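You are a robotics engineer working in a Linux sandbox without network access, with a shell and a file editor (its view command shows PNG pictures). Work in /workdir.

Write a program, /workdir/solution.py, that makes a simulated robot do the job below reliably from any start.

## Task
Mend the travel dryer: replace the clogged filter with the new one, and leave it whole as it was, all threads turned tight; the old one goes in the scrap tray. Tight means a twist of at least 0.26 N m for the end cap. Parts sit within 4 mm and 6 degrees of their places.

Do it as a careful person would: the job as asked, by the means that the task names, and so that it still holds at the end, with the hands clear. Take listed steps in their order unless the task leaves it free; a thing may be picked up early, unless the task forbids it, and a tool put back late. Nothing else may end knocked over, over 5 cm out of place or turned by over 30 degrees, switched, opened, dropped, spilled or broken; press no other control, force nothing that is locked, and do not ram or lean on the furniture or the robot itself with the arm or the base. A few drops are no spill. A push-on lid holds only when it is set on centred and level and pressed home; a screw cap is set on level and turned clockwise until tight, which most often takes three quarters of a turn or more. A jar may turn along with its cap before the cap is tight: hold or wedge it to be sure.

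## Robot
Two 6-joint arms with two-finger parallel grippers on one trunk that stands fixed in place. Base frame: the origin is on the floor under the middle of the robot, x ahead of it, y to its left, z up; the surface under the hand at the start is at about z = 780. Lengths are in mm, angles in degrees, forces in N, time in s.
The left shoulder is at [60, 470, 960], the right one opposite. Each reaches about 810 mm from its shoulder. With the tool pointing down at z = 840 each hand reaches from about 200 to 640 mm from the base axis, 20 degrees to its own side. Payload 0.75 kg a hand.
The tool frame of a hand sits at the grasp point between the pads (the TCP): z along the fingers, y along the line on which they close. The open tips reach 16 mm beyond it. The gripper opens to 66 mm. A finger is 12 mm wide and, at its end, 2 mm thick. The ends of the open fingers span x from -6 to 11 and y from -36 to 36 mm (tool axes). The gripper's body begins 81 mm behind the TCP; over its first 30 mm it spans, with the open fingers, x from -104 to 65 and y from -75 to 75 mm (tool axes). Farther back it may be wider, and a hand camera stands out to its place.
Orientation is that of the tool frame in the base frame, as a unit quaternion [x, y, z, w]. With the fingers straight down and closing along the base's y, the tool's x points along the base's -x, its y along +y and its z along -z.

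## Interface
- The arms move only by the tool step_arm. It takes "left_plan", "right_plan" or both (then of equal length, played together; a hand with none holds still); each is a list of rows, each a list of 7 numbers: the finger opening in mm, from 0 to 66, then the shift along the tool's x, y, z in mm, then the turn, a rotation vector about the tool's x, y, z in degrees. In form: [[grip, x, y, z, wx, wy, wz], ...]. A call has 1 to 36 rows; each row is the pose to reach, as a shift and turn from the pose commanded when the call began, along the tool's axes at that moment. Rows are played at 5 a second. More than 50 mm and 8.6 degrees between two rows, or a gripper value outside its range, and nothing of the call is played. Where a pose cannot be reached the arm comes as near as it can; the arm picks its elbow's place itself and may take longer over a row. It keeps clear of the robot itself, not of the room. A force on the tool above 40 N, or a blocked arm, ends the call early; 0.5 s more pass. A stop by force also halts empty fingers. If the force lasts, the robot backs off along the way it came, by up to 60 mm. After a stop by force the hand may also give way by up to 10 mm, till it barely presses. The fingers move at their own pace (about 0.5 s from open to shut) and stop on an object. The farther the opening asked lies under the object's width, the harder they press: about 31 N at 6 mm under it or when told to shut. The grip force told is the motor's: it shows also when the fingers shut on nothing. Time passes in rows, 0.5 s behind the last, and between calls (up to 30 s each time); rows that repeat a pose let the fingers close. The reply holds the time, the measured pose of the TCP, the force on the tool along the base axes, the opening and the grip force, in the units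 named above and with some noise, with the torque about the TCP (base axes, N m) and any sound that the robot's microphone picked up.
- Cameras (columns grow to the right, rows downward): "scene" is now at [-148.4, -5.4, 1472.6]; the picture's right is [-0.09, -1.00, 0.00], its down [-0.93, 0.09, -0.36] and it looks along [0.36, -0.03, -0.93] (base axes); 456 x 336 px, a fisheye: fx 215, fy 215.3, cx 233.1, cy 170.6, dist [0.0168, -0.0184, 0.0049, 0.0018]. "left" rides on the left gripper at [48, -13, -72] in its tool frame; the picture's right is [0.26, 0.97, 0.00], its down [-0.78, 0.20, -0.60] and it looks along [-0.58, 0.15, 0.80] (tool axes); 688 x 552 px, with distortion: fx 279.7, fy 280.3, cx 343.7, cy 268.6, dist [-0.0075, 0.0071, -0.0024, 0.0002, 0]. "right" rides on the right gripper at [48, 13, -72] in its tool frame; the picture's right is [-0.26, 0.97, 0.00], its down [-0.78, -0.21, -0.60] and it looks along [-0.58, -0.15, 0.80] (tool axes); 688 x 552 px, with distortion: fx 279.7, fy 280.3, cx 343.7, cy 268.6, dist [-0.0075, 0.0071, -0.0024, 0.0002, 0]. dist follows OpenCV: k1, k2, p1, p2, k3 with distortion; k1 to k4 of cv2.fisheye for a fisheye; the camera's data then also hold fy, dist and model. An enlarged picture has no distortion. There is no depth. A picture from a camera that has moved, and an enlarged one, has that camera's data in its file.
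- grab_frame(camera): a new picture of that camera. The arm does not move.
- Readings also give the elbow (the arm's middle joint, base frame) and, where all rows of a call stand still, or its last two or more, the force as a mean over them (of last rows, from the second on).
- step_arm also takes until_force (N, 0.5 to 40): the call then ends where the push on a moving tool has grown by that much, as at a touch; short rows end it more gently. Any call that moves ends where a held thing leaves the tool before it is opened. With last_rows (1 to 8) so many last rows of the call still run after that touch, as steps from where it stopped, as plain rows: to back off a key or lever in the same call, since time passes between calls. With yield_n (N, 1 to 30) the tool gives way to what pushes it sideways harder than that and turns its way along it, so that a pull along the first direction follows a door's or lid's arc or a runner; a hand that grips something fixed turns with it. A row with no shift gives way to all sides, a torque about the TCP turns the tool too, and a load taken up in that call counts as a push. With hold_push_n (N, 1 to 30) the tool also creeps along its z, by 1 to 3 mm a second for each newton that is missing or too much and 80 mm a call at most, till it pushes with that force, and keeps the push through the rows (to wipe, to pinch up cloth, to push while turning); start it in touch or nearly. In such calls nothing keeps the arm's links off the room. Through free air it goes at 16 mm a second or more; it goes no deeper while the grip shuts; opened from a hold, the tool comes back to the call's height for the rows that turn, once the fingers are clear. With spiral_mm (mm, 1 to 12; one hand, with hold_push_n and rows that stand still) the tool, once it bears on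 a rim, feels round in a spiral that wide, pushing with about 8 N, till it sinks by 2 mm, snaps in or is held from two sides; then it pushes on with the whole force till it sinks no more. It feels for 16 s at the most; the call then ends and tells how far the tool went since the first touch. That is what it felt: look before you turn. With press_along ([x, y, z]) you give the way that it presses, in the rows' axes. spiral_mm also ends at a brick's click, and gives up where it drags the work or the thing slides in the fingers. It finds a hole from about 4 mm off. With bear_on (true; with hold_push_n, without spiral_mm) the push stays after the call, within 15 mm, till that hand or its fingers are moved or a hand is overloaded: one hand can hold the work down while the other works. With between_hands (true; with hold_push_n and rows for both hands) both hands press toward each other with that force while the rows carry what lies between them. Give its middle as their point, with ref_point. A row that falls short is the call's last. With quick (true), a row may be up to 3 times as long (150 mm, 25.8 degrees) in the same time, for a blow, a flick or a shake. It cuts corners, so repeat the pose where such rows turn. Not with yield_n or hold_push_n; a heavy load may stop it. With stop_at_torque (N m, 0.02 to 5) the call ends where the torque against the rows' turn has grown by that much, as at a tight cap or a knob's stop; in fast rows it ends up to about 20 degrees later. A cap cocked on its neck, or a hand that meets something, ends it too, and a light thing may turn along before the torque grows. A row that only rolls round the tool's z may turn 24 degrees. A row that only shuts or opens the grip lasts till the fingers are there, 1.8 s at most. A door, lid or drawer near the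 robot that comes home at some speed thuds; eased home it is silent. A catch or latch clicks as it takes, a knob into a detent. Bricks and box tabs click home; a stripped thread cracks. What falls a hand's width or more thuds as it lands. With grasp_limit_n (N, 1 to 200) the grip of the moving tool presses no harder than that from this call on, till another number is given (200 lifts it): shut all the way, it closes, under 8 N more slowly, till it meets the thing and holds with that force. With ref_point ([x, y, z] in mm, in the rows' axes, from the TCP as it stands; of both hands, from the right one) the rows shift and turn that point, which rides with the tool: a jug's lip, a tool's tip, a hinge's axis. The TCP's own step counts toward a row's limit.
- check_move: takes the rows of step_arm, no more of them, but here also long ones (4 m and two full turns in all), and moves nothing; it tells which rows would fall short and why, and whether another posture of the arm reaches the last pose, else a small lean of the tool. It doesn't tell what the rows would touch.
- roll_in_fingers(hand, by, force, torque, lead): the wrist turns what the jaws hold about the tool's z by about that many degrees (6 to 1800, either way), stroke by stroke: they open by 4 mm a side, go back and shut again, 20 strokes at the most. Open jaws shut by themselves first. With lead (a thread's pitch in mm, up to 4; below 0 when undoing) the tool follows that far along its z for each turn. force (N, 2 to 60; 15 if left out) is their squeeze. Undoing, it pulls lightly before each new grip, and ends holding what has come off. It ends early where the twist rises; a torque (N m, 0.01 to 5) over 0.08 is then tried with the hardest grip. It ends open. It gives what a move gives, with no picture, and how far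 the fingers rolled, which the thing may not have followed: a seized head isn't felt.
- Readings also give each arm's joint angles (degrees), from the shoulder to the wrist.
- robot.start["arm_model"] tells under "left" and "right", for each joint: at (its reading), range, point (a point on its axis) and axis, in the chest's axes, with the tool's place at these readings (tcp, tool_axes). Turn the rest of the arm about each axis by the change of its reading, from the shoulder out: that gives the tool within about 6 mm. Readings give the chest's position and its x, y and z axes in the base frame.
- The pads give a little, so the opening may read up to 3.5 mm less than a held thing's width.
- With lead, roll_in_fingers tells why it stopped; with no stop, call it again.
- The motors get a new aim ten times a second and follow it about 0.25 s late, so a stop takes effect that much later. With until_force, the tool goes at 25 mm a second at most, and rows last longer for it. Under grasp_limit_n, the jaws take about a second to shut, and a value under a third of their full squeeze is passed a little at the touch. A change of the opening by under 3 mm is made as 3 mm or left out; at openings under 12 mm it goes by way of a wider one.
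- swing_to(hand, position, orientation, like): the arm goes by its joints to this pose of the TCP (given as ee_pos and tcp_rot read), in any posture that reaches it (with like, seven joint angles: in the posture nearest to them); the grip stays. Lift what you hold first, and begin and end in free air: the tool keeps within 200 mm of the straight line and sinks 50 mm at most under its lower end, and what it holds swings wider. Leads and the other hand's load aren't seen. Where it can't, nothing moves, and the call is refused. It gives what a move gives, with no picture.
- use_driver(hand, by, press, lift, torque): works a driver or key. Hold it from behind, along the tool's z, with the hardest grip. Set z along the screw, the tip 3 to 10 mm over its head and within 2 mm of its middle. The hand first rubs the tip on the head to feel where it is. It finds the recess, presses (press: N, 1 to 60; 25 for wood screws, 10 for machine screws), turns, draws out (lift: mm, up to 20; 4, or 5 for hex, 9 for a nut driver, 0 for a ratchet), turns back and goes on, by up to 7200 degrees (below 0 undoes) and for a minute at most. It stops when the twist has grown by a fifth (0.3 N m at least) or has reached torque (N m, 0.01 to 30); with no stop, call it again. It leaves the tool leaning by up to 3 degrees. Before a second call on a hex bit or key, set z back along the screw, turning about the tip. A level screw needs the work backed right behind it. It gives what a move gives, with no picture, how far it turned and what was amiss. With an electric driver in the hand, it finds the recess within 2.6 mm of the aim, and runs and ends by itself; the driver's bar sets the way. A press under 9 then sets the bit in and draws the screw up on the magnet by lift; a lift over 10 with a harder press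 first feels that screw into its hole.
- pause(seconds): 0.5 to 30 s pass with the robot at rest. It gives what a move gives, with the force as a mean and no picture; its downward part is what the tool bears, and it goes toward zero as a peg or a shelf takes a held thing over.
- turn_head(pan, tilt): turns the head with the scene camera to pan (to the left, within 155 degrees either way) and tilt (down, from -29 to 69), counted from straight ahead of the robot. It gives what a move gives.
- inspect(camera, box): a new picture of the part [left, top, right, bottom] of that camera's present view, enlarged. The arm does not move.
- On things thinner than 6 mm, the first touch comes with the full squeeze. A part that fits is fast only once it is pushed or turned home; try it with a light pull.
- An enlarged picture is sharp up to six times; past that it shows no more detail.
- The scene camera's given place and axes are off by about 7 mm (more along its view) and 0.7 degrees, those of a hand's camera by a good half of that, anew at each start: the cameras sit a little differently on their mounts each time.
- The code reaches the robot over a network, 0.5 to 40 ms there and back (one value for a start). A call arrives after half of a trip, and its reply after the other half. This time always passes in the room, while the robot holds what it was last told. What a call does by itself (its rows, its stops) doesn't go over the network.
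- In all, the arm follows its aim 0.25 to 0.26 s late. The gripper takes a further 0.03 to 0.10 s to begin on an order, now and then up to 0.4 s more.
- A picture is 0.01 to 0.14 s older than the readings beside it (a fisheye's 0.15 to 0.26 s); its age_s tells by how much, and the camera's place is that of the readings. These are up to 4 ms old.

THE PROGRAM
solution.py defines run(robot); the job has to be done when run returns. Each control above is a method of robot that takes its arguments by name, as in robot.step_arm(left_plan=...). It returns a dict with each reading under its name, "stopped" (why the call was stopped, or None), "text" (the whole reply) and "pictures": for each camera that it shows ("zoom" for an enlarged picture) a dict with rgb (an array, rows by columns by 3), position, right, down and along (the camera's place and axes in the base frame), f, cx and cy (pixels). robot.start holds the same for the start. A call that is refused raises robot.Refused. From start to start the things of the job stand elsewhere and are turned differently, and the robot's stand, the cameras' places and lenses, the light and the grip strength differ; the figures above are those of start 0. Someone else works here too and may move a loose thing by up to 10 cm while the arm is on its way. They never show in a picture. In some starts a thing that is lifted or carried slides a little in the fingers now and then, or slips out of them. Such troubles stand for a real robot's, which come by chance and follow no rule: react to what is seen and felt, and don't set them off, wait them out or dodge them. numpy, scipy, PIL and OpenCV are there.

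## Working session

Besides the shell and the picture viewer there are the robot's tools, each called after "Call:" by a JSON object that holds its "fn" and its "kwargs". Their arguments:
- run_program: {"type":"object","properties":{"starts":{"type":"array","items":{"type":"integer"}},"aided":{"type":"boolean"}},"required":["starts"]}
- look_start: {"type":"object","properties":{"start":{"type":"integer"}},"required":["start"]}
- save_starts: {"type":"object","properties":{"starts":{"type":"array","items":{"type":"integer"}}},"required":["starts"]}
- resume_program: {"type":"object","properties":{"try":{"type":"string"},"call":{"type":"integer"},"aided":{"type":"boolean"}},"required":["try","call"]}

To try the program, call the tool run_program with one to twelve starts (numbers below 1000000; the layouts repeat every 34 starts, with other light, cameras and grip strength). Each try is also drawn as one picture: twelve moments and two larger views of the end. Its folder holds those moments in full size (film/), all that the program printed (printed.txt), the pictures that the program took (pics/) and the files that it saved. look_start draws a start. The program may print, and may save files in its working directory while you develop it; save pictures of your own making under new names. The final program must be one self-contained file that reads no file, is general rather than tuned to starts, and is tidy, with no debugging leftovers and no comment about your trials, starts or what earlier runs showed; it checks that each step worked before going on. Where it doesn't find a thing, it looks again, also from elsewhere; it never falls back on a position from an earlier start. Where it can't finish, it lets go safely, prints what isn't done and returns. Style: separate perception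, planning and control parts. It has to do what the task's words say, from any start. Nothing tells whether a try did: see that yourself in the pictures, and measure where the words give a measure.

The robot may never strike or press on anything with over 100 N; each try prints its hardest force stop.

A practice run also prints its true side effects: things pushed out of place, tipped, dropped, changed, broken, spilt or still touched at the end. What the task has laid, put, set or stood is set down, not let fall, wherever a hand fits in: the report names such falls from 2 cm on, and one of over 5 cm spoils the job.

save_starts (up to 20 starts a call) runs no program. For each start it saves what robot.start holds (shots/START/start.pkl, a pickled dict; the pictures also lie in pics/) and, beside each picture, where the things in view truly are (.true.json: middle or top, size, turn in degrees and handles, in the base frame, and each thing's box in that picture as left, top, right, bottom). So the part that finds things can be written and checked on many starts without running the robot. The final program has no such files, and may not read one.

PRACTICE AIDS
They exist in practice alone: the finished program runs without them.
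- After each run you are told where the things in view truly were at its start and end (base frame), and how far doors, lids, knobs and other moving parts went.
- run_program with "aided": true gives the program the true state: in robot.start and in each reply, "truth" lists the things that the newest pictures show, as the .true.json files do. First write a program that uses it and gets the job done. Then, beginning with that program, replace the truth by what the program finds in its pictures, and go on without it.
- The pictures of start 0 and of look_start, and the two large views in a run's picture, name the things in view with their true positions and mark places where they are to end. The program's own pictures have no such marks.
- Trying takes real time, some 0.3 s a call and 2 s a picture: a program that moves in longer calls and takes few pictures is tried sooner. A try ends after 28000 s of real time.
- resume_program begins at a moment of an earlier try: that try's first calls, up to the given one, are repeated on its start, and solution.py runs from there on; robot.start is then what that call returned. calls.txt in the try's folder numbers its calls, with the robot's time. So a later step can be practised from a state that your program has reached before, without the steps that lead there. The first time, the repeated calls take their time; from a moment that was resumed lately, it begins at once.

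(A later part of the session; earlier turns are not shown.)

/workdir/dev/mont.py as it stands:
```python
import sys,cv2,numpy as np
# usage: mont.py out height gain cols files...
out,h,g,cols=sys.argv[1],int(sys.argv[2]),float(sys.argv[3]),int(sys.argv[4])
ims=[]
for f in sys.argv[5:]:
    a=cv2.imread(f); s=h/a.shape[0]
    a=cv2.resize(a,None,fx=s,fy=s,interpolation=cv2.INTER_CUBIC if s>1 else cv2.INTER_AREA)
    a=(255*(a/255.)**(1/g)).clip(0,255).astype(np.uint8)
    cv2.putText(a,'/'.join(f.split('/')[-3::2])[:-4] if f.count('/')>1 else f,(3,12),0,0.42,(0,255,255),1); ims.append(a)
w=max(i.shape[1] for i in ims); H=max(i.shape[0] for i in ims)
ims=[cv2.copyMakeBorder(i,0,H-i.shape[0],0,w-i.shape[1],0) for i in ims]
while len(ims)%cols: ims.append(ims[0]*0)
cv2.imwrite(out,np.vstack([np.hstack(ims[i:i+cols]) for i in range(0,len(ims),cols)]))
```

View /tmp/v.png

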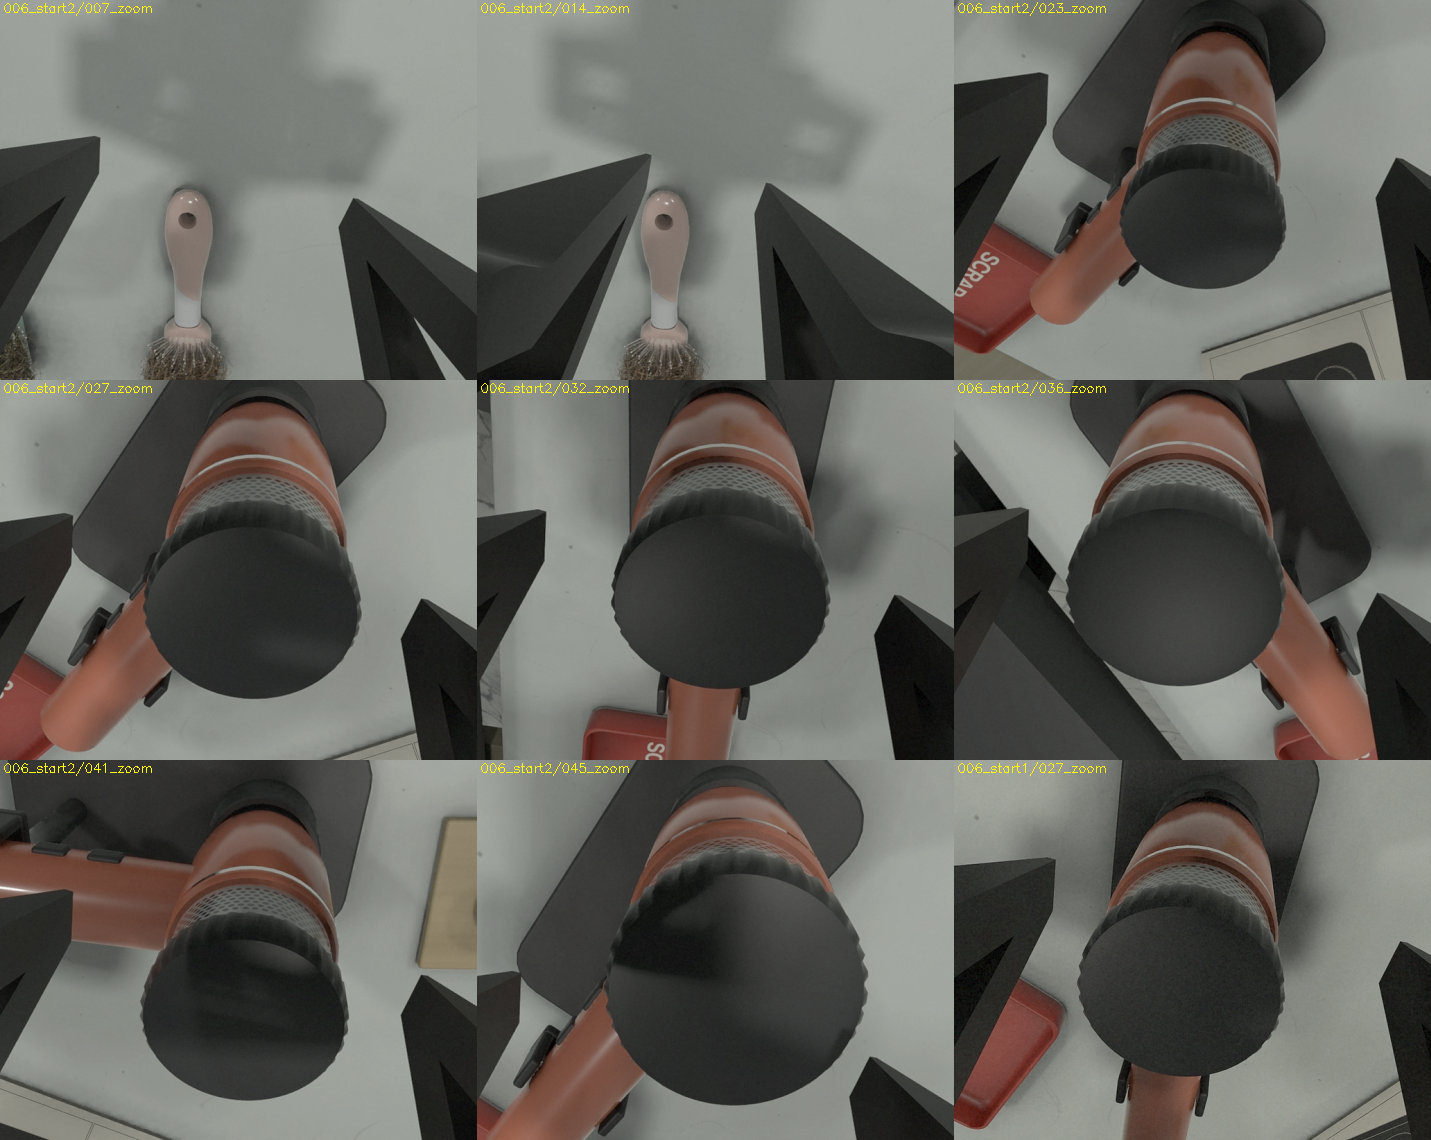

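```bash
cd /workdir; cat > dev/fing0.py <<'E'
import pickle,numpy as np,cv2
from scipy.spatial.transform import Rotation as Rot
np.set_printoptions(precision=2,suppress=True,linewidth=160)
for run in ('006_start2','006_start1'):
    L=pickle.load(open(f'runs/{run}/log.pkl','rb'))
    for e in L[:8]:
        p=e['pic']; r=e['read']; Rt=Rot.from_quat(r['left_tcp_rot']).as_matrix()
        C=Rt.T@(p['position']-np.array(r['left_ee_pos'])); M=np.array([p['right'],p['down'],p['along']])@Rt
        if e['tag'][0]=='z':
            g=cv2.GaussianBlur(p['rgb'].astype(np.float32).mean(2),(0,0),1)
            m=(g<np.median(g[:150])*0.55).astype(np.uint8)
            cs,_=cv2.findContours(m,cv2.RETR_EXTERNAL,cv2.CHAIN_APPROX_NONE)
            print(run,e['tag'],C,np.round(M.ravel(),4).tolist(),p['f'],p['cx'],p['cy'])
            for c in cs:
                if cv2.contourArea(c)>8000:
                    a=cv2.approxPolyDP(c,1.5,True)[:,0]; print('   ',[tuple(map(int,x)) for x in a if x[1]<420])
        elif e['tag']=='g66': print(C,np.round(M.ravel(),4).tolist())
E
python3 dev/fing0.py; python3 dev/mont.py /tmp/v.png 552 1.8 2 runs/006_start2/pics/006_left.png runs/006_start2/pics/009_left.png
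```

```text
[ 47.74 -12.48 -71.97] [0.254, 0.9673, -0.0005, -0.7778, 0.2038, -0.5947, -0.575, 0.1513, 0.8041]
006_start2 z66 [ 47.74 -12.48 -71.97] [0.254, 0.9673, -0.0005, -0.7778, 0.2038, -0.5947, -0.575, 0.1513, 0.8041] 555.6 347.5 333.2
    [(510, 286), (489, 325), (489, 334), (687, 393), (524, 292)]
    [(142, 198), (129, 197), (0, 216), (141, 251)]
006_start2 z50 [ 47.58 -12.48 -71.87] [0.2541, 0.9673, -0.0003, -0.7769, 0.2039, -0.5958, -0.5761, 0.1515, 0.8032] 555.6 347.5 333.2
    [(469, 277), (451, 315), (450, 324), (687, 416), (478, 279)]
    [(190, 209), (181, 208), (0, 242), (185, 265), (188, 254), (192, 212)]
006_start2 z30 [ 47.58 -12.47 -71.67] [0.2543, 0.9671, -0.0004, -0.7771, 0.2041, -0.5953, -0.5757, 0.1517, 0.8034] 555.6 347.5 333.2
    [(417, 264), (400, 308), (427, 267)]
    [(250, 223), (243, 221), (0, 286), (240, 281), (244, 267)]
006_start2 z14 [ 47.68 -12.58 -71.97] [0.2544, 0.9671, -0.0006, -0.7774, 0.2041, -0.5949, -0.5753, 0.1518, 0.8038] 555.6 347.5 333.2
    [(373, 255), (360, 297), (385, 257), (379, 254)]
    [(296, 234), (285, 233), (46, 317), (0, 336), (269, 334), (281, 324), (281, 317), (277, 309), (286, 283), (288, 281), (295, 288), (301, 299), (307, 335), (306, 350), (293, 405), (296, 406), (300, 402), (306, 387), (308, 365), (311, 363), (310, 360), (314, 351), (313, 343), (316, 328), (309, 291), (302, 279), (290, 272)]
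[ 48.98 -13.43 -71.71] [0.2568, 0.9664, 0.0021, -0.7746, 0.2071, -0.5975, -0.5779, 0.1519, 0.8019]
006_start1 z66 [ 48.98 -13.43 -71.71] [0.2568, 0.9664, 0.0021, -0.7746, 0.2071, -0.5975, -0.5779, 0.1519, 0.8019] 555.6 347.5 333.2
    [(536, 251), (515, 292), (615, 393), (617, 391), (687, 327), (542, 251)]
    [(164, 163), (0, 178), (173, 218), (176, 165)]
006_start1 z50 [ 49.09 -13.53 -71.61] [0.256, 0.9667, 0.0003, -0.7745, 0.2054, -0.5983, -0.5783, 0.1529, 0.8013] 555.6 347.5 333.2
    [(497, 241), (477, 283), (477, 290), (578, 398), (582, 399), (687, 343), (513, 247)]
    [(223, 176), (217, 174), (0, 204), (144, 399), (147, 397), (153, 401), (162, 401), (167, 395), (165, 387), (153, 381), (158, 366), (165, 355), (173, 356), (182, 363), (185, 368), (184, 370), (189, 374), (195, 393), (202, 405), (197, 371), (190, 357), (182, 349), (170, 344), (174, 329), (218, 228), (224, 182)]
006_start1 z30 [ 48.86 -13.49 -71.94] [0.2575, 0.9663, -0.0, -0.775, 0.2064, -0.5973, -0.5771, 0.1538, 0.802] 555.6 347.5 333.2
    [(446, 229), (427, 276), (687, 367), (453, 230)]
    [(282, 190), (270, 188), (0, 245), (273, 240)]
006_start1 z14 [ 49.03 -13.14 -71.77] [0.256, 0.9667, 0.0008, -0.7745, 0.2057, -0.5981, -0.5783, 0.1525, 0.8014] 555.6 347.5 333.2
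    [(403, 219), (387, 269), (687, 394), (410, 220)]
    [(326, 200), (320, 198), (109, 259), (71, 273), (0, 256), (315, 253), (327, 203)]
```

View /tmp/v.png

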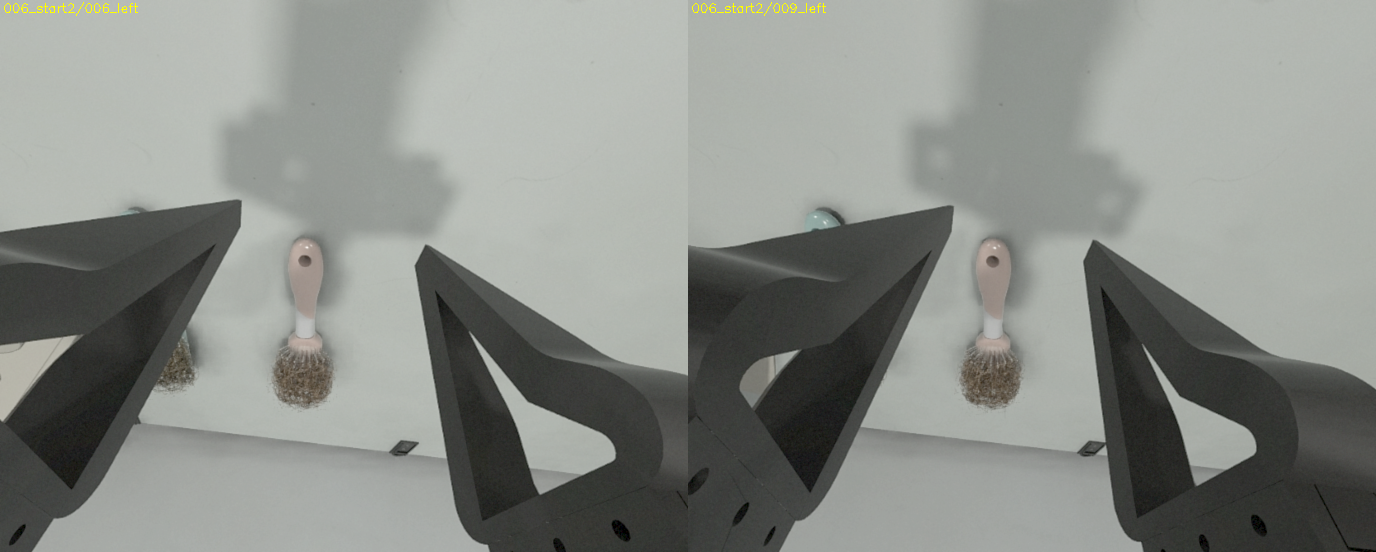

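```bash
cd /workdir; cat > dev/fing1.py <<'E'
import pickle,numpy as np,cv2
from scipy.spatial.transform import Rotation as Rot
from scipy.optimize import least_squares
from scipy.sparse import lil_matrix
np.set_printoptions(precision=2,suppress=True,linewidth=160)
def proj(p,Xc,fs=1.0):
    x,y=Xc[...,0]/Xc[...,2],Xc[...,1]/Xc[...,2]
    if 'dist' in p:
        k1,k2,p1,p2,k3=p['dist']; r2=x*x+y*y; s=1+k1*r2+k2*r2*r2
        x,y=x*s+2*p1*x*y+p2*(r2+2*x*x), y*s+p1*(r2+2*y*y)+2*p2*x*y
    return np.stack([p['cx']+p['f']*x*fs,p['cy']+p.get('fy',p['f'])*y*fs],-1)
V=[];cams={}
def add(key,p,r,h):
    Rt=Rot.from_quat(r[h+'_tcp_rot']).as_matrix()
    C=Rt.T@(p['position']-np.array(r[h+'_ee_pos'])); M=np.array([p['right'],p['down'],p['along']])@Rt
    if key not in cams: cams[key]=dict(i=len(cams),C=C,M=Rot.from_matrix(M).as_matrix())
    V.append(dict(key=key,p=p,w=r[h+'_grip_width'],g=cv2.GaussianBlur(p['rgb'].astype(np.float32).mean(2),(0,0),0.8)))
for s in range(40):
    d=pickle.load(open(f'shots/{s}/start.pkl','rb'))
    for h in('left','right'): add((s,h),d['pictures'][h],d,h)
for s in (1,2):
    for e in pickle.load(open(f'runs/006_start{s}/log.pkl','rb'))[:8]: add((s,'left'),e['pic'],e['read'],'left')
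for h in('left','right'):
    a=np.array([c['C'] for k,c in cams.items() if k[1]==h]); print(h,a.mean(0),a.std(0))
    m=Rot.from_matrix([c['M'] for k,c in cams.items() if k[1]==h]); print(np.round(m.mean().as_matrix(),4).tolist(), (m*m.mean().inv()).as_rotvec(degrees=True).std(0))
# x1,z1,x2,z2,yin, x3,y3, x4,y4, x5,y5
G=np.array([6,16,-6,16,0,-12,0,6,2,14,22.])
def segs(G,w):
    x1,z1,x2,z2,yi,x3,y3,x4,y4,x5,y5=G
    S=[]
    for s in(-1,1):
        f=lambda x,y,z:np.array([x,s*(w/2+y),z])
        S+=[(f(x4,y4,z1-1),f(x5,y5,-20),s),(f(x1,yi,z1),f(x2,yi,z2),s),(f(x2,yi,z2),f(x3,y3,-40),s)]
    return S
TT=[np.linspace(.04,.9,14),np.linspace(.2,.85,6),np.linspace(.04,.9,14)]*2
def pts(G,w):
    P=[];T=[];S=[]
    for (a,b,s),t in zip(segs(G,w),TT):
        P.append(a+np.outer(t,b-a));T.append(np.tile((b-a)/np.linalg.norm(b-a),(len(t),1)));S.append(np.full(len(t),s))
    sg=np.concatenate([s*k for s,k in zip(S,[-1,1,1,-1,1,1])])
    return np.vstack(P),np.vstack(T),sg
def img(v,G,x):
    c=cams[v['key']];M=Rot.from_rotvec(x[3:6],degrees=True).as_matrix()@c['M'];P,T,sg=pts(G,v['w'])
    u=proj(v['p'],(P-c['C']-x[:3])@M.T);u2=proj(v['p'],(P+T*.1-c['C']-x[:3])@M.T);t=u2-u;t/=np.linalg.norm(t,axis=1)[:,None]
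    return u,np.c_[-t[:,1],t[:,0]]*sg[:,None]
def samp(g,u): 
    s=u.shape[:-1];u=u.reshape(-1,u.shape[-2],2).astype(np.float32);return cv2.remap(g,u[...,0],u[...,1],cv2.INTER_LINEAR,borderMode=cv2.BORDER_REPLICATE).reshape(s)
def search(v,u,n,L):
    o=np.arange(-L,L+.01,.25);pr=samp(v['g'],u[:,None]+o[None,:,None]*n[:,None]);d=pr[:,4:]-pr[:,:-4];o=o[2:-2]
    k=d.argmax(1).clip(3,len(o)-4);i=np.arange(len(u));ww=np.stack([d[i,k+j] for j in range(-3,4)],1);ww=np.maximum(ww-ww[:,3:4]*.6,1e-6)
    off=o[k]+(ww*np.arange(-3,4)).sum(1)/ww.sum(1)*.25
    H,W=v['g'].shape
    return u+off[:,None]*n,(d[i,k]>6)&(u[:,0]>3)&(u[:,0]<W-3)&(u[:,1]<H-3)
X=np.zeros((len(cams),6))
seen=set()
for v in V:
    if v['key'] in seen: continue
    seen.add(v['key']);best=-1e9;g=cv2.GaussianBlur(np.log(v['g']+10),(0,0),2)
    for dx in np.arange(-8,8.1,1.33):
      for dy in np.arange(-8,8.1,1.33):
        for dz in np.arange(-6,6.1,3):
            u,n=img(v,G,np.array([dx,dy,dz,0,0,0])) if False else (None,None)
            if u is None:
                c=cams[v['key']]
                if 'n' not in v: v['n']=img(v,G,np.zeros(6))[1];v['P']=pts(G,v['w'])[0]
                n=v['n'];u=proj(v['p'],(v['P']-c['C']-[dx,dy,dz])@c['M'].T)
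            q=samp(g,np.stack([u+3*n,u-3*n]));sc=np.clip(q[0]-q[1],-.3,.6).sum()
            if sc>best:best=sc;X[cams[v['key']]['i'],:3]=dx,dy,dz
for L in(12,8,5,3,2.5):
    obs=[]
    for v in V:
        u,n=img(v,G,X[cams[v['key']]['i']]);e,ok=search(v,u,n,L*v['p']['f']/280);obs.append((e,ok))
    def res(z):
        G=z[:11];X=z[11:].reshape(-1,6);r=[]
        for v,(e,ok) in zip(V,obs):
            u,n=img(v,G,X[cams[v['key']]['i']]);r.append(((u-e)*n).sum(1)*ok/.3)
        return np.concatenate(r+[(X/[2.5,2.5,2.5,.4,.4,.4]).ravel()*.7,[(G[1]-G[3])*3]])
    N=len(obs[0][1]);J=lil_matrix((N*len(V)+X.size+1,11+X.size));J[:N*len(V),:11]=1;J[-1,:11]=1
    for k,v in enumerate(V): i=cams[v['key']]['i'];J[k*N:k*N+N,11+6*i:17+6*i]=1
    for i in range(X.size):J[N*len(V)+i,11+i]=1
    s=least_squares(res,np.r_[G,X.ravel()],jac_sparsity=J,loss='cauchy',f_scale=L/2,x_scale='jac',max_nfev=25,tr_options=dict(atol=1e-10,btol=1e-10,maxiter=3000))
    G=s.x[:11];X=s.x[11:].reshape(-1,6);r=s.fun[:N*len(V)]
    print(L,G,'med',np.median(np.abs(r[r!=0]))*.3,'X',X.mean(0),X.std(0),np.abs(X).max(0))
print(X[0::2].mean(0),X[1::2].mean(0))
rr=r.reshape(len(V),N);print(np.array([np.median(np.abs(x[x!=0]))*.3 for x in rr]))
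print(np.array([np.median(x[x!=0])*.3 for x in rr.T]))
print(X[2],X[4])
pickle.dump((G,X,cams),open('dev/fing.pkl','wb'))
E
time python3 dev/fing1.py
```

```text
left [ 48.25 -12.81 -71.88] [0.54 0.48 0.29]
[[0.2564, 0.9666, -0.0004], [-0.776, 0.2056, -0.5963], [-0.5763, 0.1533, 0.8027]] [0.08 0.06 0.07]
right [ 48.23  12.83 -72.71] [0.46 0.55 0.18]
[[-0.2561, 0.9667, 0.0003], [-0.7761, -0.2054, -0.5962], [-0.5763, -0.153, 0.8028]] [0.06 0.05 0.07]
12 [258431.17     18.14     -4.09     16.81      0.03    -17.49      2.23      7.32      1.83     13.9      17.6 ] med 1.8269620118814958 X [-2.65 -0.29  1.66  0.05  0.12  0.06] [3.52 2.77 4.89 0.53 0.63 0.73] [ 9.89  6.   16.34  1.72  1.69  2.84]
8 [258431.17     17.03     -4.11     16.94      0.02    -17.55      2.22      6.05      2.91     14.24     16.23] med 0.14496253120673053 X [-1.14  1.38  1.18  0.04 -0.5   0.1 ] [11.17 17.53  5.37  0.51  4.11  0.92] [ 93.52 154.39  22.14   2.62  35.15   5.2 ]
5 [258431.17     17.03     -4.11     16.94      0.02    -17.55      2.22      6.05      2.91     14.24     16.23] med 0.15195681625619248 X [-1.96  0.94  1.09  0.09 -0.45  0.04] [ 4.79 13.65  5.27  0.45  3.7   0.73] [ 28.19 118.7   22.14   1.42  31.24   2.66]
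3 [258431.17     17.03     -4.11     16.94      0.02    -17.55      2.22      6.05      2.91     14.24     16.23] med 0.14541970148849354 X [-2.2   0.89  1.09  0.06 -0.45  0.04] [ 3.61 13.21  5.27  0.43  3.66  0.73] [ 10.21 114.58  22.14   1.27  30.84   2.66]
2.5 [258431.17     17.03     -4.11     16.94      0.02    -17.55      2.22      6.05      2.91     14.24     16.23] med 0.14599790500223944 X [-2.33  0.86  1.09  0.06 -0.45  0.04] [ 3.38 13.03  5.27  0.43  3.65  0.73] [ 10.21 112.92  22.14   1.27  30.68   2.66]
[-2.29  4.16  0.    0.05  0.32  0.43] [-2.37 -2.43  2.17  0.08 -1.21 -0.35]
[0.11 0.14 0.24 0.1  0.28 0.12 0.1  0.19 0.16 0.12 0.13 0.12 0.16 0.1  0.11 0.08 0.19 0.15 0.13 0.11 0.11 0.17 0.17 0.16 0.16 0.16 0.13 0.08  nan 0.11 0.14
 0.14 0.19 0.15 0.16 0.12 0.31 0.13 0.13 0.08 0.14 0.11 0.2  0.21 0.08 0.12 0.17 0.12 0.11 0.1  0.18 0.19 0.16 0.11 0.13 0.09 0.1  0.1  0.14 0.11 0.25 0.12
 0.47 0.14 0.11 0.14 0.11 0.1  0.14 0.19 0.12 0.1  0.15 0.14 0.17 0.11 0.1  0.08 0.11 0.2  0.29 0.5  0.19 0.41 0.34 0.65 0.45 0.9  0.3  0.62 0.17 0.35 0.18
 0.44 0.45 0.64]
[ 0.01  0.03  0.03  0.03  0.01  0.01  0.02  0.04 -0.    0.03 -0.01 -0.03 -0.04 -0.02   nan   nan   nan   nan   nan   nan -0.04  0.05  0.05  0.04  0.09  0.04
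  0.1   0.06  0.05 -0.    0.03  0.07  0.09  0.03 -0.02  0.   -0.01  0.01 -0.01  0.   -0.01 -0.01 -0.01 -0.01 -0.02 -0.01  0.03  0.05   nan   nan   nan   nan
   nan   nan -0.02  0.01 -0.01 -0.01 -0.03  0.02  0.02  0.    0.01  0.04  0.02  0.05  0.06  0.01]
[-2.64  2.02 -2.38  0.26  1.4  -0.45] [ 2.04  4.16  1.26 -0.52  0.64  0.18]/workdir/dev/fing1.py:44: RuntimeWarning: invalid value encountered in divide
  u=proj(v['p'],(P-c['C']-x[:3])@M.T);u2=proj(v['p'],(P+T*.1-c['C']-x[:3])@M.T);t=u2-u;t/=np.linalg.norm(t,axis=1)[:,None]
numpy/_core/fromnumeric.py:3860: RuntimeWarning: Mean of empty slice.
  return _methods._mean(a, axis=axis, dtype=dtype,
numpy/_core/_methods.py:144: RuntimeWarning: invalid value encountered in scalar divide
  ret = ret.dtype.type(ret / rcount)

real	0m13.500s
user	0m13.246s
sys	0m0.342s
```

```bash
cd /workdir; python3 - <<'E'
s=open('dev/fing1.py').read()
s=s.replace("G=np.array([6,16,-6,16,0,-12,0,6,2,14,22.])","G=np.array([6,16,-6,16,0,-18,1,6,2,14,16.])")
s=s.replace("[(G[1]-G[3])*3]","[(G[1]-G[3])*3,(G[0]-6)*30,(G[7]-6)*3]").replace("X.size+1,11","X.size+3,11").replace("J[-1,:11]=1","J[-3:,:11]=1")
s=s.replace("obs.append((e,ok))","ok[:14]&=v['w']>60;ok[34:48]&=v['w']>60;obs.append((e,ok))")
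s=s.replace("for L in(12,8,5,3,2.5)","for L in(10,10,8,8,5,3,2.5)")
s=s.replace("x_scale='jac'","x_scale=1.0").replace("loss='cauchy'","loss=lambda z:rho(z)").replace("def img(","""def rho(z):
    o=np.vstack([np.log1p(z),1/(1+z),-1/(1+z)**2]);k=len(cams)*6+3;o[0,-k:]=z[-k:];o[1,-k:]=1;o[2,-k:]=0;return o
def img(""")
open('dev/fing1.py','w').write(s)
E
time python3 dev/fing1.py
```

```text
left [ 48.25 -12.81 -71.88] [0.54 0.48 0.29]
[[0.2564, 0.9666, -0.0004], [-0.776, 0.2056, -0.5963], [-0.5763, 0.1533, 0.8027]] [0.08 0.06 0.07]
right [ 48.23  12.83 -72.71] [0.46 0.55 0.18]
[[-0.2561, 0.9667, 0.0003], [-0.7761, -0.2054, -0.5962], [-0.5763, -0.153, 0.8028]] [0.06 0.05 0.07]
10 [  6.    19.61  -4.88  18.56   0.02 -25.64   5.68   5.     2.93  13.06  18.72] med 0.15369845325347486 X [-3.64 -0.38  2.75  0.01 -0.01 -0.02] [3.01 2.63 3.89 0.36 0.3  0.41] [8.91 5.91 9.91 1.23 0.95 1.46]
10 [  6.    18.72  -4.62  18.79  -0.05 -25.84   5.84   5.18   3.4   12.98  19.06] med 0.1314256480326507 X [-3.63 -0.38  2.75  0.03 -0.01 -0.02] [3.13 2.61 4.   0.37 0.37 0.44] [10.19  5.68 12.33  1.3   1.27  1.76]
8 [  6.    18.73  -4.61  18.79  -0.04 -25.83   5.85   5.2    3.3   13.    19.05] med 0.12862056046533984 X [-3.63 -0.37  2.75  0.03 -0.   -0.03] [3.14 2.61 4.01 0.37 0.36 0.46] [10.31  5.66 12.34  1.28  1.08  1.81]
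8 [  6.    18.72  -4.61  18.78  -0.04 -25.83   5.86   5.21   3.28  13.    19.05] med 0.12780252914289736 X [-3.63 -0.37  2.75  0.03 -0.   -0.03] [3.14 2.61 4.01 0.37 0.36 0.46] [10.32  5.67 12.35  1.28  1.08  1.82]
5 [  6.    18.69  -4.56  18.72  -0.06 -25.84   5.87   5.25   3.2   13.01  19.03] med 0.11877699550645195 X [-3.62 -0.37  2.74  0.03 -0.   -0.03] [3.14 2.61 4.03 0.36 0.36 0.45] [10.31  5.65 12.33  1.25  1.02  1.77]
3 [  6.    18.68  -4.54  18.71  -0.06 -25.85   5.88   5.26   3.18  13.01  19.03] med 0.11559660950153583 X [-3.62 -0.37  2.74  0.03 -0.   -0.03] [3.14 2.61 4.03 0.36 0.36 0.45] [10.31  5.66 12.32  1.25  1.    1.76]
2.5 [  6.    18.66  -4.53  18.7   -0.06 -25.85   5.88   5.27   3.17  13.02  19.02] med 0.11329377052872766 X [-3.62 -0.37  2.74  0.03  0.   -0.03] [3.14 2.61 4.03 0.36 0.36 0.45] [10.29  5.66 12.32  1.26  1.01  1.77]
[-3.6  -0.9   2.    0.05 -0.06  0.04] [-3.63  0.16  3.48  0.02  0.06 -0.1 ]
[0.1  0.1  0.16 0.06 0.1  0.08 0.08 0.19 0.12 0.1  0.11 0.1  0.17 0.08 0.11 0.08 0.16 0.09 0.09 0.08 0.27 0.14 0.12 0.15 0.12 0.21 0.1  0.07 0.11 0.22 0.08
 0.11 0.13 0.12 0.16 0.08 0.21 0.13 0.07 0.08 0.09 0.18 0.14 0.12 0.1  0.12 0.11 0.09 0.21 0.1  0.11 0.16 0.17 0.11 0.08 0.08 0.08 0.07 0.09 0.09 0.1  0.09
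 0.08 0.08 0.08 0.12 0.1  0.06 0.1  0.21 0.16 0.08 0.17 0.14 0.22 0.1  0.41 0.13 0.08 0.2  0.15 0.14 0.18 0.58 0.13 0.2  0.2  0.13 0.12 0.11 0.19 0.14 0.2
 0.19 0.18 0.13]
[ 0.02  0.02  0.02 -0.   -0.    0.    0.03  0.03 -0.   -0.02 -0.03 -0.    0.01 -0.   -0.    0.01  0.   -0.   -0.04  0.01  0.05  0.04  0.03 -0.01  0.    0.
  0.02  0.02 -0.04 -0.    0.01  0.    0.04  0.03 -0.   -0.01 -0.01  0.04 -0.02  0.01 -0.01 -0.   -0.01  0.02  0.01  0.01  0.03 -0.03 -0.02  0.01  0.01 -0.01
  0.   -0.04  0.01  0.01  0.    0.    0.   -0.03 -0.01 -0.01  0.01  0.01 -0.02 -0.   -0.01 -0.  ]
[-3.49 -0.23 -1.25  0.42  0.31 -0.62] [ 1.79  2.78  2.44 -0.17 -0.    0.11]
real	0m52.394s
user	0m52.255s
sys	0m0.168s
```

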